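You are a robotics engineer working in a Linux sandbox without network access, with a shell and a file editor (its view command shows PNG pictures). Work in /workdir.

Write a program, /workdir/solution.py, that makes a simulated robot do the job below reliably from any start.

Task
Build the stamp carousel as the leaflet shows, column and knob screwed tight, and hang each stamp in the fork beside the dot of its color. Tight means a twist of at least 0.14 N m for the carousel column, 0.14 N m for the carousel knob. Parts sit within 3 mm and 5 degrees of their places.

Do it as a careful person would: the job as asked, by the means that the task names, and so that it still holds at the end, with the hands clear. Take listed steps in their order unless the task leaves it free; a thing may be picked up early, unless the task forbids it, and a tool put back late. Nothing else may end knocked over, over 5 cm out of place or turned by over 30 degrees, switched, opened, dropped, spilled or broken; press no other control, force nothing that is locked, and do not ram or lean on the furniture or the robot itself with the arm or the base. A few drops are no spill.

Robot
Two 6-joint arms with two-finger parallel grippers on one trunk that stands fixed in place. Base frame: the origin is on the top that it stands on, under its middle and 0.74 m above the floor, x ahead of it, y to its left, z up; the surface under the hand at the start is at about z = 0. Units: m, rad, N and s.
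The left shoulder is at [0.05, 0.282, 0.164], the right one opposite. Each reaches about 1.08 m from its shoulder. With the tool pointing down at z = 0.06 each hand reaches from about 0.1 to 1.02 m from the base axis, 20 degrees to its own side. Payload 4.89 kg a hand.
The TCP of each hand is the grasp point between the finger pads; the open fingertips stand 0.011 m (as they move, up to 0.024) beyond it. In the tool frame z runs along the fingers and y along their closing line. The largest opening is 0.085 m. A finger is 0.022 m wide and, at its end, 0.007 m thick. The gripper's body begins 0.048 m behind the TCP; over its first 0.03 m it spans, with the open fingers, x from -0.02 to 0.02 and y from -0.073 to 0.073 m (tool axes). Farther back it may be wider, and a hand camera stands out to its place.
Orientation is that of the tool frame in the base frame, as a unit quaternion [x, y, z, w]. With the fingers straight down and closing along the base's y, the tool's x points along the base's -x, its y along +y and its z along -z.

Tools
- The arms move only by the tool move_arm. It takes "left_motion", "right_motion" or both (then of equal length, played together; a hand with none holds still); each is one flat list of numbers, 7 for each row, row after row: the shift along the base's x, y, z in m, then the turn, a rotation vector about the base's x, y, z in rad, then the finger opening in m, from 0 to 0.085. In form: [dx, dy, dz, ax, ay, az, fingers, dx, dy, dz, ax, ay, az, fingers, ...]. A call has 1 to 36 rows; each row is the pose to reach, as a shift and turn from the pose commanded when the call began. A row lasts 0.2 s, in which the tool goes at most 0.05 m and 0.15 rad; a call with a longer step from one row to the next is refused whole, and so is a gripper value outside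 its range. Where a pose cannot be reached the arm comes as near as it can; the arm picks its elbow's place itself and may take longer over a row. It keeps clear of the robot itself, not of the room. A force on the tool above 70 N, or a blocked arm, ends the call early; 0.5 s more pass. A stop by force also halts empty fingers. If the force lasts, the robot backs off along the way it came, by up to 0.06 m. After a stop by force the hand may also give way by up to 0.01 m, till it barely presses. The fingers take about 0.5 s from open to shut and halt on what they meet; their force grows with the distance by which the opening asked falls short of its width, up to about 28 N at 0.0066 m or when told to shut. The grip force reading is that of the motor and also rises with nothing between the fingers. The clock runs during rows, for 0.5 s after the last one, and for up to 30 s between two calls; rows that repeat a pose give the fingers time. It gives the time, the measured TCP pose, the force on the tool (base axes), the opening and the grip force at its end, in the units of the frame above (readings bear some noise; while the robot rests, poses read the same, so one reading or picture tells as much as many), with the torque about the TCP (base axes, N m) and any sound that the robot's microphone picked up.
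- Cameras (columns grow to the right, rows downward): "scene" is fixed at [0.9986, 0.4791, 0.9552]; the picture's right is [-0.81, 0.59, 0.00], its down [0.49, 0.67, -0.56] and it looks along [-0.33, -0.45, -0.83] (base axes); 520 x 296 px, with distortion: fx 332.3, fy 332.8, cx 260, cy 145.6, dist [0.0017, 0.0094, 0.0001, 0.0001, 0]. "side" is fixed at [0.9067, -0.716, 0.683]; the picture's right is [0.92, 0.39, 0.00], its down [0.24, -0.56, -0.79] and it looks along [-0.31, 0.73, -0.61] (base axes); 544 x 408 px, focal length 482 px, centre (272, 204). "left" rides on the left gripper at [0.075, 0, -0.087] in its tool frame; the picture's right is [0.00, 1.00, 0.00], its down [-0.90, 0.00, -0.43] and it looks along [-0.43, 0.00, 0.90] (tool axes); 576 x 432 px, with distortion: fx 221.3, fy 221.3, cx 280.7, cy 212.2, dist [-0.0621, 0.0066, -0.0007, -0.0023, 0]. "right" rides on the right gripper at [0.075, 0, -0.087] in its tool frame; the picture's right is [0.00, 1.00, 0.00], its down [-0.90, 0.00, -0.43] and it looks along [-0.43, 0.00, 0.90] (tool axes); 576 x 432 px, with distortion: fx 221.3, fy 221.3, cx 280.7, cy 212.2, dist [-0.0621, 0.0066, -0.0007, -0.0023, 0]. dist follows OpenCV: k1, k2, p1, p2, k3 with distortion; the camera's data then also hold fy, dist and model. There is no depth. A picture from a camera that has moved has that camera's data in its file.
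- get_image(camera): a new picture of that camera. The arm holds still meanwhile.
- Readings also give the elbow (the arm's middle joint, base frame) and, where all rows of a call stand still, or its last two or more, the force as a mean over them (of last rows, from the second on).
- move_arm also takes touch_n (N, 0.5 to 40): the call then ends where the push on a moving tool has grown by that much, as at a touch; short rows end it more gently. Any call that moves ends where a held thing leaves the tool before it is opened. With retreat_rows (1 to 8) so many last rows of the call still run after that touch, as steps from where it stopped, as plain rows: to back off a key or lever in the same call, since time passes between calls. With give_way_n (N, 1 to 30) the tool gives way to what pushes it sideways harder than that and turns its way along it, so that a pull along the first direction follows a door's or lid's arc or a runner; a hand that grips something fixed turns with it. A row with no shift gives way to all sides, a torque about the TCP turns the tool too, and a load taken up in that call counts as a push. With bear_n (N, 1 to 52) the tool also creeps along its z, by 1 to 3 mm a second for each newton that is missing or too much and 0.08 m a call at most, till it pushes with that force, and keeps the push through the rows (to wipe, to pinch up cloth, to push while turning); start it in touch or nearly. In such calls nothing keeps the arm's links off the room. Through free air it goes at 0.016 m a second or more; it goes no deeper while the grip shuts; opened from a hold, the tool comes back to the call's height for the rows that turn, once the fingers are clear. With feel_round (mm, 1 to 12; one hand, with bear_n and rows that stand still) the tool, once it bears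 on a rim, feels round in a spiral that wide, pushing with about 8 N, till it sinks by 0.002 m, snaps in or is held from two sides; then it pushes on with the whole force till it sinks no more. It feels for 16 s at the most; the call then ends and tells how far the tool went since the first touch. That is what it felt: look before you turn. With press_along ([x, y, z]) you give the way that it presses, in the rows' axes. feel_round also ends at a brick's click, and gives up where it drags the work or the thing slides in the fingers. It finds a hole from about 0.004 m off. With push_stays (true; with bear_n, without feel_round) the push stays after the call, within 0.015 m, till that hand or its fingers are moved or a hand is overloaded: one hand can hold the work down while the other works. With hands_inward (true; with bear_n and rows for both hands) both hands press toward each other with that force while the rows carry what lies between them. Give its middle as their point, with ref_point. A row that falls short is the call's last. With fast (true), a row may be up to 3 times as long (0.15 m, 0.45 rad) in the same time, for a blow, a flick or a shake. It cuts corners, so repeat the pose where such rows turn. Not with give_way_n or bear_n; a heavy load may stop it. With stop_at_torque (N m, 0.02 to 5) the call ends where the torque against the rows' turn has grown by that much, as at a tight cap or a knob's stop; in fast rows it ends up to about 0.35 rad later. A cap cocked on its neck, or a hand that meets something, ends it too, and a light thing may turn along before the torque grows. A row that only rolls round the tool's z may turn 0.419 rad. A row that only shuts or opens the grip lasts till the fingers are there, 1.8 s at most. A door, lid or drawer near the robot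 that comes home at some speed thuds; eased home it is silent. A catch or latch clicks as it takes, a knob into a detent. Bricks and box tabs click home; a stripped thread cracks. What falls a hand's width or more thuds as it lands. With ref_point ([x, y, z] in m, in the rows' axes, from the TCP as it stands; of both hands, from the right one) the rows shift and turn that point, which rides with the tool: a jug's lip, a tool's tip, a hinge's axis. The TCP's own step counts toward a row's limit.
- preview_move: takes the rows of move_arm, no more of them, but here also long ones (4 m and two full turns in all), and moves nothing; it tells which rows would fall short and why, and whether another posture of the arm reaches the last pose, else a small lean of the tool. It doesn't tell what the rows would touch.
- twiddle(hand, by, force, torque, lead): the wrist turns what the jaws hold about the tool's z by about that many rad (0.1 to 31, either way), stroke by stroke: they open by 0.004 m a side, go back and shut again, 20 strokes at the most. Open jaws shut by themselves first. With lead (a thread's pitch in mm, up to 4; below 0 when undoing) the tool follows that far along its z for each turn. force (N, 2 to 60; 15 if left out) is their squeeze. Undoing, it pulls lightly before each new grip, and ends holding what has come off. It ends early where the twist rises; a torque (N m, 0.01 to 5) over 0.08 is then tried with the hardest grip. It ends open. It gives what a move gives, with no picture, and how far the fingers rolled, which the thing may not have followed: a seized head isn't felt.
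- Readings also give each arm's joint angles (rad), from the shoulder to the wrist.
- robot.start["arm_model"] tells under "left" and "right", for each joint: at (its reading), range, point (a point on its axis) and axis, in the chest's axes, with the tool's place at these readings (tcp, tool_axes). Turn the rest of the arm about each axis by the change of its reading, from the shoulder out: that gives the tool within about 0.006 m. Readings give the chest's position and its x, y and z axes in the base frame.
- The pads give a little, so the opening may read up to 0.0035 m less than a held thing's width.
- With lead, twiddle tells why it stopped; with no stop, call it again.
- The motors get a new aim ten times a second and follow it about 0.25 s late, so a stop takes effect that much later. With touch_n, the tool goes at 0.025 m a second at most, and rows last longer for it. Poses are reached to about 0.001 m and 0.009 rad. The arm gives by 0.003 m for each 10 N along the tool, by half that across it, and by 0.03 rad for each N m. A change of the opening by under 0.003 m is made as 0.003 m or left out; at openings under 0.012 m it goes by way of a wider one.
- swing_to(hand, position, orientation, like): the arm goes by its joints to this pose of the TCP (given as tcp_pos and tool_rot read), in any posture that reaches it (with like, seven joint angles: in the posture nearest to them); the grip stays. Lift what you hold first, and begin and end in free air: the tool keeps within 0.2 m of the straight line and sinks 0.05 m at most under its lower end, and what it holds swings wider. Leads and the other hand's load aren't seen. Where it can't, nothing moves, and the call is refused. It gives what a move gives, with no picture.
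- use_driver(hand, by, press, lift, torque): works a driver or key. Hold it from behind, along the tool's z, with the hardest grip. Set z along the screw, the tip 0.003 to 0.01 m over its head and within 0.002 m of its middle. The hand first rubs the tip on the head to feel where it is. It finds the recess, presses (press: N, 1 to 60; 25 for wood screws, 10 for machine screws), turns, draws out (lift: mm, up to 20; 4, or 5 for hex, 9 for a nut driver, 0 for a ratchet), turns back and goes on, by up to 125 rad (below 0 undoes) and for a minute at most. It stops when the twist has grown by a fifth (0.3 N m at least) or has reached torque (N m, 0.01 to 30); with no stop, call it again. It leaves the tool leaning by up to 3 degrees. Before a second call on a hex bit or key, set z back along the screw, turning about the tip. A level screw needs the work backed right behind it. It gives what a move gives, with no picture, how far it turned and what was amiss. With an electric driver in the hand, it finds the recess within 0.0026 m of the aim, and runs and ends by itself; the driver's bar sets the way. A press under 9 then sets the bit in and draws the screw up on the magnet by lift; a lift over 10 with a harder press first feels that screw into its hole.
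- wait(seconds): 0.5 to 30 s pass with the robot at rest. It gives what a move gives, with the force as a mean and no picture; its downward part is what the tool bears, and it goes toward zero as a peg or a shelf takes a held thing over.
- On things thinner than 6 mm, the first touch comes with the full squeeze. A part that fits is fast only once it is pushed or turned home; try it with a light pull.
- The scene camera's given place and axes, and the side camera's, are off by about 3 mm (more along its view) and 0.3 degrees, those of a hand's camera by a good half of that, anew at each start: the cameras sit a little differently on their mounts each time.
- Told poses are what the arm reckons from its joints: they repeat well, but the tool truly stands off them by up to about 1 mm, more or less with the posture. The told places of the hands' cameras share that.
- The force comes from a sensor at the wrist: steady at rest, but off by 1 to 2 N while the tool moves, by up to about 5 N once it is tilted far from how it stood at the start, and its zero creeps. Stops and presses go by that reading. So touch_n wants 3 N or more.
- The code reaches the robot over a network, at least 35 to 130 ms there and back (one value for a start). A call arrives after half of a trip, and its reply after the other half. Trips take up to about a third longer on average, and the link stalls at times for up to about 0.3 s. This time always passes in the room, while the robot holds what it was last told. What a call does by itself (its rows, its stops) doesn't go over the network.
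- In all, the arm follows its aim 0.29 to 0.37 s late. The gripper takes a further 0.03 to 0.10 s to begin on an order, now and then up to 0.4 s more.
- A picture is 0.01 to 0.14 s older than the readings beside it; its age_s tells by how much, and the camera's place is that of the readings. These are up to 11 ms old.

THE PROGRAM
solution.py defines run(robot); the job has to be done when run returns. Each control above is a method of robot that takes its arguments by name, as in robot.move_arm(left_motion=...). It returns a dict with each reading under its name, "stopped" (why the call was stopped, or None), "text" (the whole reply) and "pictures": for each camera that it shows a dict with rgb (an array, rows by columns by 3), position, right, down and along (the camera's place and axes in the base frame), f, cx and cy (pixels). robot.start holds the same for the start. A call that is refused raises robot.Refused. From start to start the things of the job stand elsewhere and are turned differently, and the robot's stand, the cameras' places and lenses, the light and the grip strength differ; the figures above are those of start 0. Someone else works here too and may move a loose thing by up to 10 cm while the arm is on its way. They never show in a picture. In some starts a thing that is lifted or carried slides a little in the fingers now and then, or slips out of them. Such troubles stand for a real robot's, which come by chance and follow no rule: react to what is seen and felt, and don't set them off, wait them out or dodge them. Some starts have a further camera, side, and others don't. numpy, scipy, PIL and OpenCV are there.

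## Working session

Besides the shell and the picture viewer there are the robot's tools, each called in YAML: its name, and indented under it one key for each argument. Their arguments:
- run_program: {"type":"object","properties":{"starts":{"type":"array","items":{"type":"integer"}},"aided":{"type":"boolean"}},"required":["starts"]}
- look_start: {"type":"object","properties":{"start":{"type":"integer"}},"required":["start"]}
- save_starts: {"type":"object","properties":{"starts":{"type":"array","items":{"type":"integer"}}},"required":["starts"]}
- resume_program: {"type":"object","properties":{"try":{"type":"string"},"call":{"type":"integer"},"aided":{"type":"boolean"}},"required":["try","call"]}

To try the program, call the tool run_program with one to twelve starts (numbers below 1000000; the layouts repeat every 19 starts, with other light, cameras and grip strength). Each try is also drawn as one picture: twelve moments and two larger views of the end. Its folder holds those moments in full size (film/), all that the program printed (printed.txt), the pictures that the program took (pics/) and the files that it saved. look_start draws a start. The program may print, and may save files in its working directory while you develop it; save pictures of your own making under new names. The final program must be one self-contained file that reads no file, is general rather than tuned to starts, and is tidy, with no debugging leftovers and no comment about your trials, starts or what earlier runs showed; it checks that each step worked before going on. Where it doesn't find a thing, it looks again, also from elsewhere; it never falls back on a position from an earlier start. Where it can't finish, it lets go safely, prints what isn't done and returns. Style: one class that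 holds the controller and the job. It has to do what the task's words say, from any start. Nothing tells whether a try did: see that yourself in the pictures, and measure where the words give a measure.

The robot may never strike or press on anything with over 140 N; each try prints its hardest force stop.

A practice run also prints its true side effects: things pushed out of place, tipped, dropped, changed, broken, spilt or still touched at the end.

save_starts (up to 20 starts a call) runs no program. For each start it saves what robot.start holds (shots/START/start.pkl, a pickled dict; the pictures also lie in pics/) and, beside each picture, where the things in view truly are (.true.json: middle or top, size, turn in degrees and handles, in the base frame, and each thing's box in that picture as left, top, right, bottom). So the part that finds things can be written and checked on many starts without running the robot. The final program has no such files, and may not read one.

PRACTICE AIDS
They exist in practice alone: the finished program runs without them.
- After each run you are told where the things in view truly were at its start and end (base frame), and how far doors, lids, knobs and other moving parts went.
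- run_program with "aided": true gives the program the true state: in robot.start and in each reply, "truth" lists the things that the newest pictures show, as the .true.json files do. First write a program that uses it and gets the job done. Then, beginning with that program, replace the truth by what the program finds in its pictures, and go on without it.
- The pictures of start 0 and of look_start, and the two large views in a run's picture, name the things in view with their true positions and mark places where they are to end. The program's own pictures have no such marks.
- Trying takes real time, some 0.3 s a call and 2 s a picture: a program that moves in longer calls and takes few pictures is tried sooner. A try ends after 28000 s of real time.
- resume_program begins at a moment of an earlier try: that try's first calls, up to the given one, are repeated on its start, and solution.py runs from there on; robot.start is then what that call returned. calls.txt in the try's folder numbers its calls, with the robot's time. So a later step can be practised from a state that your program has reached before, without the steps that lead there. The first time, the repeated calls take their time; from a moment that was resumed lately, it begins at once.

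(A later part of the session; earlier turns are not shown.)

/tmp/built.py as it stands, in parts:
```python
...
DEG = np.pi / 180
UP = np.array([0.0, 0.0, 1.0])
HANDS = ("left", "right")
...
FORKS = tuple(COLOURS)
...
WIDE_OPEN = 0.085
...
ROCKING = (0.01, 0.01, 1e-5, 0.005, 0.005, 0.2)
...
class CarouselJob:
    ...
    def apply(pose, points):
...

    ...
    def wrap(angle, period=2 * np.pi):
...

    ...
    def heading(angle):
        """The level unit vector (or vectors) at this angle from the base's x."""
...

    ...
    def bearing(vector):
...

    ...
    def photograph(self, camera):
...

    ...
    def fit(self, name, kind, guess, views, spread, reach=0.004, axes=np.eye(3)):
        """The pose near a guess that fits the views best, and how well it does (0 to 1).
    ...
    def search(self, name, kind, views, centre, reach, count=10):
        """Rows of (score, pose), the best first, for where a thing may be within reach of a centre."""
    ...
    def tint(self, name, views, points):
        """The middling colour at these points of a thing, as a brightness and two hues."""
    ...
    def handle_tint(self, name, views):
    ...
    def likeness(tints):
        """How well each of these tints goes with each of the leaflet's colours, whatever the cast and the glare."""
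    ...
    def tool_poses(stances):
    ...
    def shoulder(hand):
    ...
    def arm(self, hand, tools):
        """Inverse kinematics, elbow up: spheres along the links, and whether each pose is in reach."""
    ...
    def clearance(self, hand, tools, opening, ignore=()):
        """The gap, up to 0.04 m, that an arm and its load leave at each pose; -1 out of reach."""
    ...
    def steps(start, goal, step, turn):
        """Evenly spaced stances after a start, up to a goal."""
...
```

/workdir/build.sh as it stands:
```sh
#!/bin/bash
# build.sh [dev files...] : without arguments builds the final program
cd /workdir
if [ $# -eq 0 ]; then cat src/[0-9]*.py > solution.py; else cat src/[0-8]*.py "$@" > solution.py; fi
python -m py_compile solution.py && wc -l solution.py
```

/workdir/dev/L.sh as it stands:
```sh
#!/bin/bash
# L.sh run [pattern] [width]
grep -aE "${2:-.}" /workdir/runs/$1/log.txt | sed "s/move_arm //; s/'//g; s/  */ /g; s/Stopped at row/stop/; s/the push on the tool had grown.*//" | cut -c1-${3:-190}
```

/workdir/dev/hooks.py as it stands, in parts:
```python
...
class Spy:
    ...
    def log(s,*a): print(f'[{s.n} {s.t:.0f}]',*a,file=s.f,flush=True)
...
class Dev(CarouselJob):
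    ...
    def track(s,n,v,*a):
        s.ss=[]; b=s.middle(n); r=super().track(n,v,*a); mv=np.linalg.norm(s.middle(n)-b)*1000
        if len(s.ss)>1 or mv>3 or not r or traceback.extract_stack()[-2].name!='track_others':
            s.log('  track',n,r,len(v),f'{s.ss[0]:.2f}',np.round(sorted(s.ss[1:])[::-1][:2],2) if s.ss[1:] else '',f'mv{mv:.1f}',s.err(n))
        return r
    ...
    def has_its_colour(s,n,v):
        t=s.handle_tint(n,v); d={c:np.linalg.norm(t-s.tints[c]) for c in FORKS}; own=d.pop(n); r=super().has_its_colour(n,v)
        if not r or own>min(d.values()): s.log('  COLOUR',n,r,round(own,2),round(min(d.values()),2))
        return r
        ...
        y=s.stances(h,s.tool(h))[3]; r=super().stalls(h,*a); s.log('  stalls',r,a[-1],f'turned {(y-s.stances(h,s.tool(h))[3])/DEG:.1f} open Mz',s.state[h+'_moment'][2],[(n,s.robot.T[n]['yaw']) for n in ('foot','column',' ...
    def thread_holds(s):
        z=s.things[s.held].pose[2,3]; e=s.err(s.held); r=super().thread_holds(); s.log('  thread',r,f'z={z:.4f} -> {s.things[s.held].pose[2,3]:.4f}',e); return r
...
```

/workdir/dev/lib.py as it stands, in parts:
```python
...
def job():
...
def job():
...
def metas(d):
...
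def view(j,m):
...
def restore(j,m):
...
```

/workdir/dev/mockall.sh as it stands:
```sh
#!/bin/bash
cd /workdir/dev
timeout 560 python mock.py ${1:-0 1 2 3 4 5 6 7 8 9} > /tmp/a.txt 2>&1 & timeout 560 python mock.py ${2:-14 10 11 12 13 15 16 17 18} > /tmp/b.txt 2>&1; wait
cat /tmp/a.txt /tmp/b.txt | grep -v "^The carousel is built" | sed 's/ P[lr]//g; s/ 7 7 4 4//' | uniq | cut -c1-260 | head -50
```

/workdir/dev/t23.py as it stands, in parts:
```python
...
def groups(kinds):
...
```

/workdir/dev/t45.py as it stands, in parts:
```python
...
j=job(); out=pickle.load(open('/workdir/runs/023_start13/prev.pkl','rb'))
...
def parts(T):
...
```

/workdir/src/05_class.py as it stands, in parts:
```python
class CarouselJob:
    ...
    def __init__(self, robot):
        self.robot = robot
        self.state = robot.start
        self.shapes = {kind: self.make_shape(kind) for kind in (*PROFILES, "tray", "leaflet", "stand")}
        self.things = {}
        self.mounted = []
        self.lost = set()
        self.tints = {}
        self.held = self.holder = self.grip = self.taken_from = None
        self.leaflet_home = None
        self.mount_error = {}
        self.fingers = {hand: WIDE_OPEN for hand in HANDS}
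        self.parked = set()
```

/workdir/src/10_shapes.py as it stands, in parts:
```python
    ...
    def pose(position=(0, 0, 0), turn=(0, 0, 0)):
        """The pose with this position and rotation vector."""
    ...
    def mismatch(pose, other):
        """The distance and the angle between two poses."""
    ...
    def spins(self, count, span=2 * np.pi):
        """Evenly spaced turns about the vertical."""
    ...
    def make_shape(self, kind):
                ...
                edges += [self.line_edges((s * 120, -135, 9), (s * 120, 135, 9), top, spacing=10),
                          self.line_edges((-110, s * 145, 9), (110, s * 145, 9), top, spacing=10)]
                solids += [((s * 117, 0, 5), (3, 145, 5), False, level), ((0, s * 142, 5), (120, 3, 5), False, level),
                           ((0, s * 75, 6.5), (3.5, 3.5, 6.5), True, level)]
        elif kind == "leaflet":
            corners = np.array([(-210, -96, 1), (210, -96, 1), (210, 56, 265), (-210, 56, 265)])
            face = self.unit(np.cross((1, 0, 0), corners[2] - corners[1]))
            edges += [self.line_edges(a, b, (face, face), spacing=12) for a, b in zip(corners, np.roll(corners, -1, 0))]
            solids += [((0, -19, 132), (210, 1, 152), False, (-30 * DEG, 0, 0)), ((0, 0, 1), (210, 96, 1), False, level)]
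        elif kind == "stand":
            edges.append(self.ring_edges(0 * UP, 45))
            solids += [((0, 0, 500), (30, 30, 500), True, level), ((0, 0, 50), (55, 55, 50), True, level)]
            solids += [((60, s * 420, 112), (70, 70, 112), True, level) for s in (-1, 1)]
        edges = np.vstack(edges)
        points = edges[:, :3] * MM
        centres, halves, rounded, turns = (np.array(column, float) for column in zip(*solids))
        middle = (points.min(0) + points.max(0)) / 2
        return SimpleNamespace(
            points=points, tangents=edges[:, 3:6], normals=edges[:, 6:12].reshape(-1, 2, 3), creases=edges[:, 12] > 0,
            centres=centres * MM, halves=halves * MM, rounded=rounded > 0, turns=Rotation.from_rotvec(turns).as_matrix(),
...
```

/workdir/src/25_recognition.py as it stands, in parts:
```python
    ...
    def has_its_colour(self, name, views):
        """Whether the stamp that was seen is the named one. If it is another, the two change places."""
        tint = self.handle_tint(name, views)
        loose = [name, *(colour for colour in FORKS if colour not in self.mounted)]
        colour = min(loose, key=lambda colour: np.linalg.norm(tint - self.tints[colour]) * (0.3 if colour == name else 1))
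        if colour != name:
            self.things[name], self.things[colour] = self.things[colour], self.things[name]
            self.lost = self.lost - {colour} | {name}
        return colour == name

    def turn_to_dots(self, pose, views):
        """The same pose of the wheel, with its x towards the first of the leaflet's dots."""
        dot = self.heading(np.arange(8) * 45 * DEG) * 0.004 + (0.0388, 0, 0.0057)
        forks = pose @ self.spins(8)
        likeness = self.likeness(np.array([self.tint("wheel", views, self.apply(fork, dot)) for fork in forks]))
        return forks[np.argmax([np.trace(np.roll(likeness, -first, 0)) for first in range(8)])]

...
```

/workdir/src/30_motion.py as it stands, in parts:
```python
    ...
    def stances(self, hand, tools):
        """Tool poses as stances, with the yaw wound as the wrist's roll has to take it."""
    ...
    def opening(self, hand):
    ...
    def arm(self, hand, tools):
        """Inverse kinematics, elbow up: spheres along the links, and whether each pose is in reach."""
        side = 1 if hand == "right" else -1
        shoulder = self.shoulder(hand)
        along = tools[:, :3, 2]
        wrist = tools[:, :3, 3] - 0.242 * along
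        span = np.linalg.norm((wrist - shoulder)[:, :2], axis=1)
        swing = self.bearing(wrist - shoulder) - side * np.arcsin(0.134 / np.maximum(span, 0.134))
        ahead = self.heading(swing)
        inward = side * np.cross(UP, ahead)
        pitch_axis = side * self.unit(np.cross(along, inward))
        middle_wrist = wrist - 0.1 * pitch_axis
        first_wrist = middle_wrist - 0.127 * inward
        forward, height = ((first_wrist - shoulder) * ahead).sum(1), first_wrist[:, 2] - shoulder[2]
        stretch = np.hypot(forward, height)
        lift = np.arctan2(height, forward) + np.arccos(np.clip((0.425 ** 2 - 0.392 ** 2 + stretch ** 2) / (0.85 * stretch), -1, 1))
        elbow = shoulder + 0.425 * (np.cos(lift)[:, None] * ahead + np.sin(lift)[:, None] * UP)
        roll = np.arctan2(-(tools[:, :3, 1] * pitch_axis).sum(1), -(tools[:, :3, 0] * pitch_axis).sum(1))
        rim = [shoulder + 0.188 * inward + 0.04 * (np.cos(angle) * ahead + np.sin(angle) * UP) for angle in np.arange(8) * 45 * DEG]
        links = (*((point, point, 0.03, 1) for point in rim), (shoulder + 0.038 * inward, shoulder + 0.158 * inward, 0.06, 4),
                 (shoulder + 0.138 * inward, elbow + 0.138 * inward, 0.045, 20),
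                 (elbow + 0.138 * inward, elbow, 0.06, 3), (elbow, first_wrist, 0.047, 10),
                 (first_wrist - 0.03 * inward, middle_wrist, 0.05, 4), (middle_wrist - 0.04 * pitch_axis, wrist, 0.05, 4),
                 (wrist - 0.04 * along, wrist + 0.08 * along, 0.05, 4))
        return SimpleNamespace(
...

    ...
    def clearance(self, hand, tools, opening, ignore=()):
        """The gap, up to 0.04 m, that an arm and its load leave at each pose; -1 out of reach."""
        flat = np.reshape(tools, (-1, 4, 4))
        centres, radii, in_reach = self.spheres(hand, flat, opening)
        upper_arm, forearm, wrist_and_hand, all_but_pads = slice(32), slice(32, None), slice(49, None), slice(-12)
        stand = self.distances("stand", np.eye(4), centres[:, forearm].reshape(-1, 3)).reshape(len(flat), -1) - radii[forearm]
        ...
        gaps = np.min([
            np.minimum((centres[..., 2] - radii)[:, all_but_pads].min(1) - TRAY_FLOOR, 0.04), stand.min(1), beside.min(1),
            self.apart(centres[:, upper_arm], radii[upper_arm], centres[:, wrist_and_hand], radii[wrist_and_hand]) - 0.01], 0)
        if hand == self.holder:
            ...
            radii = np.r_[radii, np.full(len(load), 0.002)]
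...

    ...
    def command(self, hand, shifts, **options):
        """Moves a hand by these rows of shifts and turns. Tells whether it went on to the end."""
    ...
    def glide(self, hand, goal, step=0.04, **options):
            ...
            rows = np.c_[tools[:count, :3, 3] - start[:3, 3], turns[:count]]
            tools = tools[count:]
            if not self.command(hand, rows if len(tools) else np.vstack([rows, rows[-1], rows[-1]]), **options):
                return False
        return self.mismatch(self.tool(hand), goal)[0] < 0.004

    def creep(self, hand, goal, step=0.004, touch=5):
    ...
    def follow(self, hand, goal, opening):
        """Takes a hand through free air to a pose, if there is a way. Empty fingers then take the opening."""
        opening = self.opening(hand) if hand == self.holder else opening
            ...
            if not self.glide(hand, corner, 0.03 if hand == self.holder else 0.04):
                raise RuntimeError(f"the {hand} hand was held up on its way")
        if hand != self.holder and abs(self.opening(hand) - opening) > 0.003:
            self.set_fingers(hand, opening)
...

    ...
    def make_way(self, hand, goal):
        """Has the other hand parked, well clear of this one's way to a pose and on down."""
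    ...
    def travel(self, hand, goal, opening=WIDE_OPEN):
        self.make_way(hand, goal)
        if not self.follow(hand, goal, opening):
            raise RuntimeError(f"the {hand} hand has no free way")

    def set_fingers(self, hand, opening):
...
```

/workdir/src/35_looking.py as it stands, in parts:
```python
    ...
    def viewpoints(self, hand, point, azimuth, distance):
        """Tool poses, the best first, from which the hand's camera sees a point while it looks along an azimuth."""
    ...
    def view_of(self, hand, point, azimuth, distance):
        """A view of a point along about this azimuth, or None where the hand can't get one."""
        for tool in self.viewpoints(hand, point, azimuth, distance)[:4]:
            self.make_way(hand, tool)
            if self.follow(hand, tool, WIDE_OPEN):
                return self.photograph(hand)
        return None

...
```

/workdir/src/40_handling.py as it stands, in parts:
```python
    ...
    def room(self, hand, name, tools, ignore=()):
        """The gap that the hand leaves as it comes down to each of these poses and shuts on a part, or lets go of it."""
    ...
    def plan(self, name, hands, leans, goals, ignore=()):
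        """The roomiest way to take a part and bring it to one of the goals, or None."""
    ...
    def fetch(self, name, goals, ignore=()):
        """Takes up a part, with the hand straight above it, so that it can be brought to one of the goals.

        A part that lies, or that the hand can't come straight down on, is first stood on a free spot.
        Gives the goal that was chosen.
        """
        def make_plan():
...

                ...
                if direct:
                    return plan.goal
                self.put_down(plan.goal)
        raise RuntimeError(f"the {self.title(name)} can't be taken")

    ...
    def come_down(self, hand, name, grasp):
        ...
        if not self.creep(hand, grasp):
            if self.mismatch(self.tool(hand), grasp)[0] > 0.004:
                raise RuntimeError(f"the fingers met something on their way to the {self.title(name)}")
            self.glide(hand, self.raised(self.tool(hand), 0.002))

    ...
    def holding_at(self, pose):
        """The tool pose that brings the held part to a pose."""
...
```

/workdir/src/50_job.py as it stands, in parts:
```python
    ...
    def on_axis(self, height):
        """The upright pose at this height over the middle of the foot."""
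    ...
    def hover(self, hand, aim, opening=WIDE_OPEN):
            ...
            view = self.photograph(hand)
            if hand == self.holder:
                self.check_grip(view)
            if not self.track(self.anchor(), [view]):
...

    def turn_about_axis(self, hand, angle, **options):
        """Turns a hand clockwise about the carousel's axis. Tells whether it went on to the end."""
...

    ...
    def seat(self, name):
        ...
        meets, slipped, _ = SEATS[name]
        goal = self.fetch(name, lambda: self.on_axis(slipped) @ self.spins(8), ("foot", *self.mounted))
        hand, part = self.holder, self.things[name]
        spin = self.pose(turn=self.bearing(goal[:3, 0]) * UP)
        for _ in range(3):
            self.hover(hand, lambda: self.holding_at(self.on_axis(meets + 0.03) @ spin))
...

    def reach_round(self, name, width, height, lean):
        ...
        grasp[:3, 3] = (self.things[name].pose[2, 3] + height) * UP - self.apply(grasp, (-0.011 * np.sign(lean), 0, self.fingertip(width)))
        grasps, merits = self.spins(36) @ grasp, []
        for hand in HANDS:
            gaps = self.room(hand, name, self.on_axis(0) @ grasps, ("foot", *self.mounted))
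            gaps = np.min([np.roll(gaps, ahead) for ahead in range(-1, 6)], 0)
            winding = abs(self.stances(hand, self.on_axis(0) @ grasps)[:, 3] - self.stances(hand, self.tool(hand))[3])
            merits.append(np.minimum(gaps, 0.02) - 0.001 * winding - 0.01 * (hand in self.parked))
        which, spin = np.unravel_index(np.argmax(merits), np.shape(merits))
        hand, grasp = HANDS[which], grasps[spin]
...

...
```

```bash
cd /workdir/dev; python - <<'EOF' | cut -c1-200
exec(open('t45.py').read().split("print(collections")[0]); exec("def parts"+open('t45.py').read().split("def parts")[1].split("print(len(bad))")[0])
def roll(T):
    a=j.arm('left',T[None]); C=a.centres[0]; sw=j.bearing(np.cross(UP,C[12]-j.shoulder('left'))); return j.wrap(a.wound[0]-sw),sw
n=0
for way,r in out:
    m=re.search(r'row (\d+): (joint \d)[^;]*; short by ([\d.]+) m and ([\d.]+)',r['text'])
    if m:
        k=int(m.group(1))-1; T=j.tool_poses(way)
        if j.clearance('left',T[:k+1],.085).min()>0 and n<8: n+=1; print(m.groups(),np.round([roll(t) for t in T[max(0,k-1):k+1]],2).tolist(),way[k].round(2))
print()
bad=[]
for way,r in out:
    m=re.search(r'row (\d+): (the arm[^;]*)',r['text'])
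    if m:
        k=int(m.group(1))-1; T=j.tool_poses(np.vstack([j.steps(a,b,.02,.1) for a,b in zip(way,way[1:k+1])] or [way[:1]]))
        if j.clearance('left',T,.085).min()>0: bad.append((parts(T[-1]),m.group(2)[8:20],way[k].round(2).tolist()[:5]))
print(len(bad))
for b in sorted(bad,key=lambda b:-b[0][0])[:30]: print(*b)
EOF
```

```text
('6', 'joint 6', '0.008', '0.716') [[-2.08, -0.67], [-2.48, -0.82]] [ 0.2   0.07  0.4  -3.3   0.    0.  ]
('7', 'joint 6', '0.012', '0.908') [[-2.38, -0.61], [-2.49, -1.01]] [-0.03  0.16  0.4  -3.43 -0.52  0.  ]
('6', 'joint 6', '0.014', '1.117') [[-1.9, -0.82], [-2.02, -1.24]] [-0.01  0.21  0.4  -3.26  0.    0.  ]
('7', 'joint 6', '0.016', '1.169') [[-1.77, -1.37], [-1.99, -1.67]] [-0.1   0.17  0.4  -3.66  0.    0.  ]
('6', 'joint 6', '0.006', '0.541') [[-2.21, -0.55], [-2.66, -0.66]] [ 0.31  0.06  0.4  -3.31  0.    0.  ]
('7', 'joint 6', '0.009', '0.89') [[-1.62, -1.39], [-2.01, -1.59]] [ 0.07  0.1   0.4  -3.51  0.69  0.  ]
('6', 'joint 6', '0.008', '0.733') [[-1.94, -0.74], [-2.43, -0.8]] [ 0.39 -0.03  0.4  -3.2   0.35  0.  ]
('6', 'joint 6', '0.005', '0.559') [[-2.2, -0.5], [-2.65, -0.58]] [ 0.37  0.06  0.4  -3.23  0.    0.  ]

36
[40, 253, 362, 77, 370, 106, 28, 49, 59] would meet t [-0.17, 0.01, 0.4, -1.63, -0.26]
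[40, 257, 477, 78, 379, 113, 31, 49, 76] would meet t [-0.31, 0.02, 0.4, 0.46, 0.0]
[40, 258, 533, 131, 355, 113, 31, 49, 59] would meet t [-0.38, -0.03, 0.4, -1.79, 0.0]
[40, 257, 344, 83, 368, 113, 30, 49, 76] would meet t [-0.15, 0.06, 0.4, 0.41, 0.0]
[40, 258, 497, 114, 381, 113, 31, 49, 63] would meet t [-0.35, 0.0, 0.4, -0.0, 0.0]
[40, 194, 163, 261, 394, 17, 20, 66, 79] can't take t [-0.08, 0.33, 0.4, -3.5, 0.79]
[40, 258, 423, 137, 384, 66, 31, 49, 66] would meet t [-0.3, 0.04, 0.4, -3.66, 0.31]
[40, 201, 203, 73, 87, 104, 22, 49, 59] would meet t [0.31, 0.48, 0.4, 0.78, -0.52]
[40, 192, 187, 134, 363, 52, 22, 49, 79] can't take t [0.07, 0.2, 0.4, -3.59, 0.79]
[40, 257, 458, 111, 381, 92, 31, 49, 66] would meet t [-0.34, 0.04, 0.4, -3.49, 0.0]
[40, 139, 167, 155, 230, 121, 19, 79, 73] can't take t [0.01, 0.24, 0.4, -3.62, -0.52]
[40, 217, 177, 184, 382, 21, 8, 79, 79] can't take t [-0.05, 0.24, 0.4, -3.33, 0.69]
[37, 261, 402, 67, 378, 115, 30, 49, 49] would meet t [-0.39, -0.02, 0.4, -2.66, -0.52]
[34, 260, 327, 64, 367, 133, 31, 49, 76] would meet t [-0.2, 0.1, 0.4, -0.85, 0.35]
[33, 43, 41, 96, 106, 113, 10, 70, 63] would meet t [0.25, 0.4, 0.21, 1.41, 0.0]
[33, 247, 278, 63, 363, 89, 27, 49, 73] would meet t [-0.1, 0.09, 0.36, -2.79, 0.0]
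[26, 251, 343, 56, 362, 126, 28, 49, 59] would meet t [-0.18, 0.06, 0.4, -3.04, -0.39]
[24, 255, 313, 54, 359, 113, 29, 49, 79] would meet t [-0.07, 0.09, 0.4, 1.21, 0.0]
[22, 261, 332, 52, 370, 108, 31, 49, 79] would meet t [-0.15, 0.1, 0.4, 1.1, -0.26]
[13, 256, 394, 43, 375, 107, 30, 49, 49] would meet t [-0.31, 0.03, 0.36, -2.94, -0.26]
[13, 23, 54, 202, 203, 101, 10, 73, 66] would meet t [0.12, 0.24, 0.2, -2.13, 0.0]
[12, 144, 180, 42, 57, 132, 1, 76, 57] would meet t [0.33, 0.43, 0.32, 3.13, 0.35]
[12, 22, 61, 145, 223, 113, 1, 63, 57] would meet t [0.06, 0.24, 0.2, 1.65, 0.0]
[12, 255, 283, 42, 357, 113, 29, 49, 70] would meet t [-0.06, 0.08, 0.4, -0.39, 0.0]
[11, 262, 331, 41, 369, 102, 31, 49, 70] would meet t [-0.15, 0.1, 0.4, -1.84, 0.28]
[11, 21, 72, 144, 211, 113, 11, 63, 63] would meet t [0.1, 0.23, 0.18, 1.08, 0.0]
[10, 258, 508, 86, 213, 102, 31, 49, 66] would meet t [0.18, -0.19, 0.4, -2.9, 0.0]
[10, 20, 49, 149, 212, 123, 10, 70, 63] would meet t [0.05, 0.22, 0.2, -0.21, 0.35]
[9, 258, 474, 100, 211, 45, 31, 49, 49] would meet t [0.36, -0.14, 0.4, -2.85, 0.79]
[9, 19, 48, 222, 194, 93, 11, 66, 59] would meet t [0.24, 0.34, 0.17, -1.05, 0.0]
```

```bash
cd /workdir/dev; python - <<'EOF' | cut -c1-200
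exec(open('t45.py').read().split("print(collections")[0]); exec("def parts"+open('t45.py').read().split("def parts")[1].split("bad=[]")[0])
print(parts(j.tool_poses((.06,.21,.158,1.5,0,0))))
good=[];bad=[]
for way,r in out:
    if abs(way[:,3]).max()>2.9: continue
    m=re.search(r'row (\d+): (the arm[^;]*)',r['text'])
    k=int(m.group(1))-1 if m else len(way)-1
    if not m and 'every' not in r['text']: continue
    T=j.tool_poses(np.vstack([way[:1]]+[j.steps(a,b,.02,.1) for a,b in zip(way,way[1:k+1])])); P=np.array([parts(t) for t in T[::-1][::2]])
    if P[:,0].min()<-900: continue
    (bad if m else good).append(np.r_[P[:,:6].min(0),(way[k]*1000).round()[:5]])
good=np.array(good);bad=np.array(bad); print(len(good),len(bad))
print('good minima pct',np.percentile(good[:,:6],[0,2,5,10],axis=0).round())
for b in bad[bad[:,0]>-5]: print(b.astype(int).tolist())
EOF
```

```text
[28, 38, 71, 112, 246, 113, 0, 63, 57]
650 53
good minima pct [[-18.   5.   4.  12.  30.  12.]
 [ -3.  19.  19.  32.  64.  21.]
 [  4.  26.  31.  43.  84.  34.]
 [ 13.  37.  45.  54. 109.  62.]]
[0, 10, 75, 55, 70, 97, 288, 425, 178, -1483, -524]
[6, 16, 36, 150, 202, 81, -15, 265, 200, -826, 349]
[10, 256, 310, 85, 202, 87, 180, -186, 400, -2897, 0]
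[14, 207, 189, 44, 202, 103, -199, 105, 400, -849, 349]
[5, 236, 226, 35, 202, 101, -169, 9, 400, -1632, -262]
[16, 214, 194, 46, 202, 113, -310, 18, 400, 463, 0]
[6, 228, 208, 36, 202, 101, -384, -33, 400, -1789, 0]
[3, 220, 199, 33, 202, 113, -146, 62, 400, 409, 0]
[33, 43, 41, 91, 106, 113, 251, 402, 207, 1407, 0]
[-4, 6, 4, 56, 71, 62, 221, 568, 30, -545, 349]
[3, 13, 26, 187, 203, 76, 170, 270, 130, 254, -524]
[9, 257, 333, 100, 202, 28, 358, -138, 400, -2845, 785]
[9, 19, 48, 201, 194, 87, 242, 342, 169, -1045, 0]
[22, 213, 189, 52, 202, 100, -145, 103, 400, 1095, -262]
[-3, 7, 73, 42, 57, 100, 214, 577, 200, -233, -262]
[17, 217, 195, 47, 202, 112, -350, 2, 400, -4, 0]
[11, 210, 220, 41, 202, 87, -96, 92, 361, -2789, 0]
[40, 201, 203, 73, 87, 104, 315, 478, 400, 782, -524]
[10, 20, 49, 149, 202, 106, 52, 225, 200, -208, 349]
[12, 22, 61, 145, 202, 113, 64, 240, 200, 1650, 0]
[-3, 7, 2, 221, 202, 87, 277, 309, 30, -2044, 0]
[3, 216, 208, 33, 203, 93, -150, 97, 400, -1839, 279]
[-4, 236, 210, 26, 202, 111, -77, 66, 400, -283, 0]
[13, 23, 54, 202, 202, 87, 119, 244, 200, -2128, 0]
[11, 21, 72, 144, 203, 113, 104, 230, 180, 1084, 0]
[6, 16, 60, 126, 141, 113, 237, 327, 207, 902, 785]
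[32, 209, 212, 62, 202, 98, -395, -16, 400, -2663, -524]
[7, 214, 200, 37, 202, 113, -69, 94, 400, 1212, 0]
[7, 234, 208, 37, 202, 109, -57, 83, 400, -389, 0]
[8, 18, 68, 183, 202, 87, 119, 222, 143, -2206, 0]
[4, 14, 26, 121, 132, 105, 359, 336, 130, -427, -524]
[0, 10, 38, 227, 204, 111, 129, 251, 200, 186, 349]
[3, 13, 37, 240, 202, 87, 177, 274, 180, -1395, 0]
```

```bash
cd /workdir && python - <<'EOF'
def sub(f,a,b):
    s=open(f).read(); assert s.count(a)==1,(f,a,s.count(a)); open(f,'w').write(s.replace(a,b))
sub('src/30_motion.py','''                 (shoulder + 0.138 * inward, elbow + 0.138 * inward, 0.045, 20),
''','''                 (root, top, 0.046, 20), (root + 0.04 * upper, root + 0.075 * upper, 0.062, 2), (top - 0.075 * upper, top - 0.04 * upper, 0.062, 2),
''')
sub('src/30_motion.py','''        links = (*((point''','''        root, top, upper = shoulder + 0.138 * inward, elbow + 0.138 * inward, (elbow - shoulder) / 0.425
        links = (*((point''')
sub('src/30_motion.py','(elbow + 0.138 * inward, elbow, 0.06, 3)','(top, elbow, 0.06, 3)')
sub('src/30_motion.py','slice(32), slice(32, None), slice(49, None), slice(-12)','slice(36), slice(36, None), slice(53, None), slice(-12)')
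sub('src/30_motion.py','radii[wrist_and_hand]) - 0.01], 0)','radii[wrist_and_hand]) - 0.025], 0)')
sub('src/30_motion.py','''        if hand == self.holder:
            load =''','''        for snag in self.snags[hand]:
            astray = np.linalg.norm((flat - snag)[:, :3, 3], axis=1) + 0.06 * np.linalg.norm((flat - snag)[:, :3, :3], axis=(1, 2))
            gaps = np.minimum(gaps, astray - 0.03)
        if hand == self.holder:
            load =''')
sub('src/30_motion.py','''        """The gap, up to 0.04 m, that an arm and its load leave at each pose; -1 out of reach."""''','''        """The gap, up to 0.04 m, that an arm and its load leave at each pose, also to where it was held up before; -1 out of reach."""''')
sub('src/30_motion.py','''            tools = tools[count:]
            if not self.command(hand, rows if len(tools) else np.vstack([rows, rows[-1], rows[-1]]), **options):
                return False
        return self.mismatch(self.tool(hand), goal)[0] < 0.004
''','''            aim, tools = tools[count - 1], tools[count:]
            went_on = self.command(hand, rows if len(tools) else np.vstack([rows, rows[-1], rows[-1]]), **options)
            distance, angle = self.mismatch(self.tool(hand), aim)
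            if not went_on or distance > 0.004 or angle > 2.5 * DEG:
                return False
        return True
''')
sub('src/30_motion.py','''        """Takes a hand through free air to a pose, if there is a way. Empty fingers then take the opening."""''','''        """Takes a hand through free air to a pose, and tells whether it got there. Empty fingers then take the opening."""''')
sub('src/30_motion.py','''                raise RuntimeError(f"the {hand} hand was held up on its way")
''','''                self.snags[hand].append(self.tool(hand))
                return False
''')
sub('src/30_motion.py','''        self.make_way(hand, goal)
        if not self.follow(hand, goal, opening):
            raise RuntimeError(f"the {hand} hand has no free way")
''','''        self.make_way(hand, goal)
        if not self.follow(hand, goal, opening):
            raise RuntimeError(f"the {hand} hand doesn't get through")
''')
sub('src/05_class.py','''        self.parked = set()
''','''        self.parked = set()
        self.snags = {hand: [] for hand in HANDS}
''')
sub('src/35_looking.py','''        for tool in self.viewpoints(hand, point, azimuth, distance)[:4]:
            self.make_way(hand, tool)
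            if self.follow(hand, tool, WIDE_OPEN):
                return self.photograph(hand)
''','''        for rank in range(4):
            for tool in self.viewpoints(hand, point, azimuth, distance)[rank:rank + 1]:
                self.make_way(hand, tool)
                if self.follow(hand, tool, WIDE_OPEN):
                    return self.photograph(hand)
''')
sub('src/40_handling.py','''            if self.mismatch(self.tool(hand), grasp)[0] > 0.004:
''','''            if self.mismatch(self.tool(hand), grasp)[0] > 0.004:
                self.snags[hand] += [grasp] * ("blocked" in self.state["text"] or "out of reach" in self.state["text"])
''')
sub('src/10_shapes.py','((0, 0, 500), (30, 30, 500), True, level)','((0, 0, 500), (50, 50, 500), True, level)')
sub('src/10_shapes.py','((0, -19, 132), (210, 1, 152), False','((0, -19, 132), (212, 3, 154), False')
# seat with room for the turn
sub('src/50_job.py','''        goal = self.fetch(name, lambda: self.on_axis(slipped) @ self.spins(8), ("foot", *self.mounted))
        hand, part = self.holder, self.things[name]
        spin = self.pose(turn=self.bearing(goal[:3, 0]) * UP)
''','''        self.fetch(name, lambda: self.on_axis(slipped) @ self.spins(8), ("foot", *self.mounted))
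        hand, part = self.holder, self.things[name]
        spin = self.spins(36)[self.turning_room(hand, name, self.holding_at(self.on_axis(slipped) @ self.spins(36))).argmax()]
''')
sub('src/50_job.py','''        grasps, merits = self.spins(36) @ grasp, []
        for hand in HANDS:
            gaps = self.room(hand, name, self.on_axis(0) @ grasps, ("foot", *self.mounted))
            gaps = np.min([np.roll(gaps, ahead) for ahead in range(-1, 6)], 0)
            winding = abs(self.stances(hand, self.on_axis(0) @ grasps)[:, 3] - self.stances(hand, self.tool(hand))[3])
            merits.append(np.minimum(gaps, 0.02) - 0.001 * winding - 0.01 * (hand in self.parked))
''','''        grasps = self.spins(36) @ grasp
        merits = [self.turning_room(hand, name, self.on_axis(0) @ grasps) - 0.01 * (hand in self.parked) for hand in HANDS]
''')
sub('src/50_job.py','''    def turn_about_axis(self''','''    def turning_room(self, hand, name, tools):
        """Rates 36 tool poses round the carousel's axis by the room for a clockwise turn from each, and by how near they are."""
        gaps = self.room(hand, name, tools, ("foot", *self.mounted))
        winding = abs(self.stances(hand, tools)[:, 3] - self.stances(hand, self.tool(hand))[3])
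        return np.minimum(np.min([np.roll(gaps, ahead) for ahead in range(-1, 7)], 0), 0.02) - 0.001 * winding

    def turn_about_axis(self''')
sub('src/40_handling.py','''        A part that lies, or that the hand can't come straight down on, is first stood on a free spot.
        Gives the goal that was chosen.
''','''        A part that lies, or that the hand can't come straight down on, is first stood on a free spot.
''')
sub('src/40_handling.py','''                    return plan.goal
''','''                    return
''')
EOF
cd dev; cat > t46.py <<'EOF'
from lib import *
j=job(); D=[]
for d in sys.argv[1:]:
    M=metas(d); seen=set(); i=0
    while i<len(M)-1:
        m=M[i]
        if m['tag'][-5:-2]==['fetch','locate','look_round'] and 'slide_in' in m['tag']:
            nxt=next((x for x in M[i:] if x['held']),None); n=nxt and nxt['held']
            if n and n not in seen:
                seen.add(n); restore(j,M[i+2]); V=[view(j,x) for x in M[i:i+2]]; t=j.handle_tint(n,V); D.append((d,n,m['cam'],t,m['tints']))
        i+=1
pickle.dump(D,open('/tmp/tints.pkl','wb'))
for d,n,c,t,T in D[:16]: print(d[9:],n,c,t.round(2),T[n].round(2))
EOF
python t46.py 021_start78 021_start92 021_start79 021_start82 021_start83 021_start77 021_start81 021_start84 019_start57 019_start60 019_start61
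```

```text
78 red left [4.72 1.28 0.57] [4.66 1.29 0.56]
78 yellow left [5.32 0.11 0.75] [5.02 0.19 1.  ]
78 white left [5.45 0.06 0.04] [5.54 0.05 0.04]
78 purple left [ 4.73  0.47 -0.56] [ 4.82  0.44 -0.5 ]
78 blue right [ 4.57 -0.53 -0.91] [ 4.8  -0.56 -0.83]
78 green right [ 4.2  -0.74  0.1 ] [ 5.11 -0.68  0.03]
78 orange left [4.96 0.69 0.89] [5.11 0.47 0.8 ]
78 black left [ 3.96  0.05 -0.03] [ 4.05  0.06 -0.02]
92 red left [4.83 1.17 0.5 ] [4.71 1.23 0.51]
92 yellow right [5.4  0.04 0.59] [5.19 0.11 0.86]
92 white left [ 5.46 -0.   -0.01] [5.6 0.  0. ]
92 purple left [ 4.88  0.38 -0.61] [ 4.89  0.37 -0.62]
92 blue right [ 4.83 -0.59 -0.83] [ 4.75 -0.6  -0.85]
92 green right [ 4.63 -0.79  0.07] [ 5.01 -0.73  0.03]
92 orange left [4.94 0.66 0.86] [5.22 0.37 0.74]
92 black left [ 4.06 -0.02 -0.09] [ 4.05 -0.02 -0.08]
```

```bash
cd /workdir && dev/mockall.sh; dev/L.sh 021_start77 . 170 | awk '/STEP hang purple/,/STEP hang blue/' | head -24
```

```text
0 col:l45 col:l whe:r kno:l red:l yel:l whi:l pur:l blu:r gre:r ora:l bla:l | worst (0.005, 'left', 'hang', 'yellow') t=1197 cpu=18
1 col:l38 col:l whe:r kno:l red:l yel:l whi:l pur:l blu:r gre:r ora:l bla:l | worst (0.005, 'left', 'hang', 'red') t=1218 cpu=17
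2 col:l whe:r kno:l[3] red:l yel:l whi:l pur:l blu:r[3] gre:r ora:l bla:l | worst (0.005, 'left', 'hang', 'yellow') t=1152 cpu=16
3 col:l col:l45 col:l whe:r kno:l-15 kno:l red:l yel:l30 yel:l whi:l pur:l45 pur:l blu:r gre:r ora:l bla:l[2] | worst (0.005, 'left', 'hang', 'red') t=1397 cpu=25
4 col:l whe:r kno:l red:l yel:l whi:l pur:l blu:r gre:r ora:l bla:l | worst (0.005, 'left', 'hang', 'yellow') t=1152 cpu=16
5 col:l col:r45 col:r whe:r kno:l red:l yel:l whi:l pur:l blu:r gre:r ora:l bla:l | worst (0.005, 'left', 'travel', 'knob') t=1267 cpu=22
6 col:l col:r45 col:r whe:r kno:l45 kno:l red:l yel:l[4] whi:l pur:l15 pur:l blu:r gre:r ora:l bla:l | worst (0.005, 'left', 'hang', 'red') t=1367 cpu=24
7 col:l38[2] col:l whe:r kno:l[3] red:l yel:l whi:l pur:l blu:r gre:r ora:l bla:l | worst (0.005, 'left', 'hang', 'yellow') t=1215 cpu=17
8 col:l whe:r kno:l red:l yel:l whi:l pur:l blu:r gre:r ora:l bla:l | worst (0.005, 'left', 'hang', 'purple') t=1155 cpu=16
9 col:l38 col:l whe:r kno:l[2] red:l yel:l15 yel:l whi:l pur:l blu:r gre:r ora:l bla:l | worst (0.005, 'left', 'hang', 'red') t=1267 cpu=21
14 col:r col:r45 col:r whe:r kno:r-30 kno:r red:l-30 red:l yel:r45[3] yel:r whi:l SHIFT [('left', array([ 0.16,  0.13,  0.32, -1.83, -0.37,  0.57]), np.float64(0.036))] pur:l blu:r gre:r ora:l bla:l | worst (0.005, 'left', 'hang', 'red') t=1475 cpu=32
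10 col:l col:l45 col:l whe:r kno:l red:l yel:l whi:l pur:l blu:r-30 blu:l gre:l ora:l bla:l | worst (0.004, 'right', 'travel', 'blue') t=1319 cpu=30
11 col:l-20 col:r45 col:r whe:r kno:l red:l yel:l whi:l pur:l blu:r gre:r ora:l bla:l | worst (0.005, 'left', 'hang', 'red') t=1259 cpu=21
12 col:l col:r45 col:r whe:r kno:l red:l yel:l whi:l pur:l blu:r gre:r ora:l bla:l | worst (0.005, 'left', 'view_of', 'red') t=1268 cpu=34
13 col:l45 col:l whe:l kno:l-30 kno:r red:l yel:l-15 yel:l whi:l pur:l30 pur:l blu:l gre:l ora:l bla:l | worst (0.004, 'left', 'travel', 'purple') t=1366 cpu=26
15 col:l20 col:l45 col:l whe:r kno:l red:l yel:l whi:l pur:l blu:r gre:r ora:l bla:l | worst (0.005, 'left', 'hang', 'white') t=1262 cpu=21
16 col:l col:r45 col:r whe:r kno:l30 kno:l red:l[3] yel:r45 yel:l whi:l pur:l-30 pur:l blu:r gre:r ora:l30 ora:r bla:r30 bla:l | worst (0.005, 'left', 'hang', 'red') t=1568 cpu=33
17 col:l-20 col:l45 col:l whe:r kno:l red:l yel:l whi:l pur:l blu:r gre:r ora:l bla:l | worst (0.005, 'left', 'hang', 'red') t=1265 cpu=18
18 col:l col:r45 col:r whe:r kno:l red:l yel:l whi:l pur:l blu:r gre:r ora:l bla:l | worst (0.005, 'left', 'hang', 'red') t=1286 cpu=24
[276 863] STEP hang purple
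[281 873] track purple True 2 0.79 mv0.5 purple d=(0.5,-1.0,z0.0) yaw-0.2 tilt0.0/0
[281 873] take left purple [32. 0.] room 0.0342
[287 885] took True [0.81] 0.024
[291 894] grip [0.7 0.75] [-1. 0.3 0. ] [-0. -0.3 -0. ] purple d=(0.7,-1.5,z0.1) yaw-0.4 tilt0.4/1
[291 894] track wheel True 1 0.91 mv0.7 wheel d=(0.3,-1.9,z-0.0) yaw-0.1 tilt0.5/0
[294 898] grip [0.71 0.75] [0.2 0.2 0. ] [-0.1 -0.2 -0. ] purple d=(0.8,-1.5,z0.4) yaw0.1 tilt0.0/0
[294 898] track wheel True 1 0.84 mv0.2 wheel d=(0.5,-1.7,z-0.0) yaw134.8 tilt0.3/0
[298 907] grip [0.69 0.85] [ 1.6 -1.5 -2.5] [-0.2 -2.3 5.8] purple d=(-1.0,-2.4,z2.1) yaw-0.9 tilt2.5/1
[298 907] track wheel True 1 0.72 mv1.2 wheel d=(-0.3,-0.8,z-0.0) yaw-0.1 tilt0.2/0
[302 916] grip [0.76 0.8 ] [-0.9 1. -0. ] [-0.1 0. -0. ] purple d=(0.4,0.5,z3.0) yaw-1.0 tilt0.2/3
[302 916] track wheel True 1 0.81 mv0.8 wheel d=(0.1,-1.5,z-0.0) yaw134.9 tilt0.1/0
[306 925] grip [0.89 0.89] [ 1. -0.6 0.1] [-0.1 -0. -0. ] purple d=(-0.3,-2.2,z2.9) yaw-0.8 tilt0.2/3
[306 925] track wheel True 1 0.66 mv0.9 wheel d=(-0.1,-0.7,z-0.0) yaw-0.1 tilt0.1/0
[306 925] SETBACK RuntimeError("the carousel doesnt stand still")
[306 925] recover
[307 928] put_down
[310 933] grip [0.89 0.89] [-0.2 -0.4 -0. ] [ 0. -0.1 0. ] purple d=(-0.5,-2.5,z2.4) yaw-0.3 tilt0.1/3
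[312 939] l {touch_n: 4} z=0.0691 F [ 0.2 -0.4 1.8] Mz 0.01 w 0.024 | left 
[321 955] track wheel True 2 0.86 mv0.5 wheel d=(0.2,-1.1,z-0.0) yaw-0.2 tilt0.2/0
[321 955] STEP hang purple
[326 965] track purple True 2 0.83 mv0.4 purple d=(1.3,-0.6,z0.0) yaw-0.7 tilt0.0/0
[326 965] take left purple [45. 0.] room 0.0277
[332 977] took True [0.85] 0.0237
```

```bash
cd /workdir/dev; cat > t47.py <<'EOF'
from lib import *
D=pickle.load(open('/tmp/tints.pkl','rb')); print(len(D))
for w in (1,.5,.35,.25):
    W=np.array([w,1,1]); ratio=[]; det=[]
    for d,n,c,t,T in D:
        ds={k:np.linalg.norm((t-T[k])*W) for k in FORKS}; own=ds.pop(n); ratio.append(own/min(ds.values())); det+=[v/own for v in ds.values()]
    det=np.array(det); print(w,'worst own/other',np.sort(ratio)[-4:].round(2),'caught at x1.5,2,3:',[(det>f).mean().round(2) for f in (1.5,2,3)])
j=job(); rows=[]
dot=j.heading(np.arange(8)*45*DEG)*.004+(.0388,0,.0057)
for d in ('021_start77','021_start79','021_start83','021_start92','019_start60'):
    M=metas(d)
    for i,m in enumerate(M):
        if 'wheel' in m['mounted'] and m['tag'][-2]=='hover' and 'wheel' in m['truth']:
            restore(j,m); v=view(j,m); t=m['truth']['wheel']; P=j.fit('wheel','wheel',j.pose((*t['centre'][:2],.09),t['yaw']*DEG*UP),[v],ROCKING)[0]
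            T=np.array([j.tint('wheel',[v],j.apply(f,dot)) for f in P@j.spins(8)]); L=j.likeness(T); s=np.array([np.trace(np.roll(L,-k,0)) for k in range(8)])
            rows.append((int((~np.isnan(T[:,0])).sum()),round(s[0]-s[1:].max(),2),round(s[0],2),d[9:],m['call']))
for n in range(9):
    r=sorted(x[1:] for x in rows if x[0]==n)
    if r: print(n,len(r),[(float(a),float(b),c,e) for a,b,c,e in r[:3]],'med',np.median([x[0] for x in r]).round(2))
EOF
python t47.py
```

```text
88
1 worst own/other [0.99 1.06 1.11 1.22] caught at x1.5,2,3: [np.float64(0.96), np.float64(0.9), np.float64(0.81)]
0.5 worst own/other [0.76 0.78 0.79 0.8 ] caught at x1.5,2,3: [np.float64(0.99), np.float64(0.97), np.float64(0.9)]
0.35 worst own/other [0.74 0.76 0.76 0.78] caught at x1.5,2,3: [np.float64(0.99), np.float64(0.98), np.float64(0.93)]
0.25 worst own/other [0.72 0.75 0.75 0.77] caught at x1.5,2,3: [np.float64(0.99), np.float64(0.98), np.float64(0.94)]
5 46 [(-0.01, 1.43, '77', 294), (-0.0, 1.74, '77', 302), (0.3, 1.7, '77', 341)] med 1.09
6 1 [(1.41, 3.24, '83', 189)] med 1.41
7 45 [(0.94, 1.6, '60', 525), (1.13, 1.77, '83', 229), (1.15, 2.05, '77', 199)] med 2.25
8 12 [(3.49, 5.12, '92', 213), (3.57, 5.61, '83', 197), (3.6, 5.56, '92', 206)] med 4.0
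```

```bash
cd /workdir && python - <<'EOF'
def sub(f,a,b):
    s=open(f).read(); assert s.count(a)==1,(f,a,s.count(a)); open(f,'w').write(s.replace(a,b))
sub('src/25_recognition.py','''np.linalg.norm(tint - self.tints[colour]) * (0.3 if colour == name else 1))''','''np.linalg.norm((tint - self.tints[colour]) * (0.35, 1, 1)) * (0.4 if colour == name else 1))''')
sub('src/25_recognition.py','''        """The same pose of the wheel, with its x towards the first of the leaflet's dots."""''','''        """The same pose of the wheel, with its x towards the first of the leaflet's dots; in doubt, as it was."""''')
sub('src/25_recognition.py','''        return forks[np.argmax([np.trace(np.roll(likeness, -first, 0)) for first in range(8)])]''','''        as_before = forks[:, :3, 0] @ self.things["wheel"].pose[:3, 0] > np.cos(22.5 * DEG)
        return forks[np.argmax([np.trace(np.roll(likeness, -first, 0)) for first in range(8)] + 0.9 * as_before)]''')
sub('dev/hooks.py','np.linalg.norm(t-s.tints[c])','np.linalg.norm((t-s.tints[c])*(.35,1,1))')
sub('dev/hooks.py',"""        if len(s.ss)>1 or mv>3""","""        if n=='wheel' and 'wheel' in s.robot.fresh and abs(s.wrap(s.bearing(s.things[n].pose[:3,0])-s.robot.fresh[n]['yaw']*DEG))>.2: s.log('  WRONG DOTS')
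        if len(s.ss)>1 or mv>3""")
sub('dev/hooks.py',"""    def thread_holds(s):""","""    def follow(s,h,g,o):
        n=len(s.snags[h]); r=super().follow(h,g,o)
        if len(s.snags[h])>n: s.log('  SNAG',h,s.stances(h,s.tool(h)).round(3),'goal',s.stances(h,g).round(3))
        return r
    def thread_holds(s):""")
EOF
for s in 84 83; do dev/L.sh 021_start$s . 170 | grep -B3 -A8 -E 'AMISS|SLID wheel' | cut -c1-170; echo; done
```

```text
[256 814] grip [0.59 0.7 ] [-1. -0.4 -0. ] [ 0.1 -0. 0. ] white d=(-0.7,1.5,z-0.4) yaw-4.2 tilt0.4/0
[256 814] track wheel True 1 0.78 mv0.3 wheel d=(-1.5,1.0,z4.0) yaw0.5 tilt1.4/2
[267 838] track white True 2 0.64 mv0.8 white d=(-0.7,1.5,z-0.1) yaw0.0 tilt1.0/0
[267 838] AMISS white out 0.3 side 0.6 up -0.5 yaw 4.5 tilt 1.0 TRUE out 1.1 side 1.7 z 0.087 yaw 5.0 tilt 0
[267 838] set_right left white
[267 838] take left white [-173. 0.] room 0.0013
[274 853] took True [0.72] 0.024
[275 853] grip [0.7 0.76] [ 1.1 -1. -0. ] [ 0.1 0. -0. ] white d=(0.1,1.3,z-0.3) yaw0.0 tilt0.8/0
[285 872] track white True 2 0.67 mv0.7 white d=(-0.6,0.8,z-0.0) yaw0.7 tilt0.7/0
[285 872] HANGS white out 1.2 side 0.1 up 0.0 yaw 0.2 tilt 0.7 TRUE out 2.1 side -0.6 z 0.087 yaw -1.0 tilt 0
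[285 872] STEP hang purple
[290 882] track purple True 2 0.81 mv0.6 purple d=(-0.3,1.0,z0.0) yaw-179.9 tilt0.0/0

[156 484] track wheel True 2 0.83 mv0.2 wheel d=(-0.1,1.8,z0.0) yaw0.1 tilt0.0/0
[156 484] take right wheel [-93. 0.] room 0.0313
[162 497] took True [0.84] 0.0259
[163 500] SLID wheel [-2.2 -0.1 21.5] -> [-1.6 -0. 26.5] tilt 0 open 0.0259
[166 504] grip [0.59 0.86] [-0.3 -0.3 5.1] [ 0. -0.2 -0.2] wheel d=(0.2,2.7,z-0.0) yaw0.0 tilt0.1/0
[166 504] track foot True 1 0.88 mv0.4 foot d=(0.2,2.6,z0.0) tilt0.0/0
[169 516] r {touch_n: 4} z=0.1249 F [-0.3 0.5 0. ] Mz 0.01 w 0.0259 | right 
[171 520] STEP mount knob
[178 538] track knob True 2 0.86 mv0.3 knob d=(-1.2,0.5,z0.0) tilt0.0/0
[178 538] take left knob [124. 0.] room 0.001
[185 553] took True [0.87] 0.0295
[189 561] grip [0.81 0.82] [-0.6 1.4 -0. ] [ 0. -0. 0.] knob d=(-1.9,-0.1,z0.0) tilt0.2/1
```

```bash
cd /workdir; ./build.sh dev/hooks.py
```

```text
1649 solution.py
```

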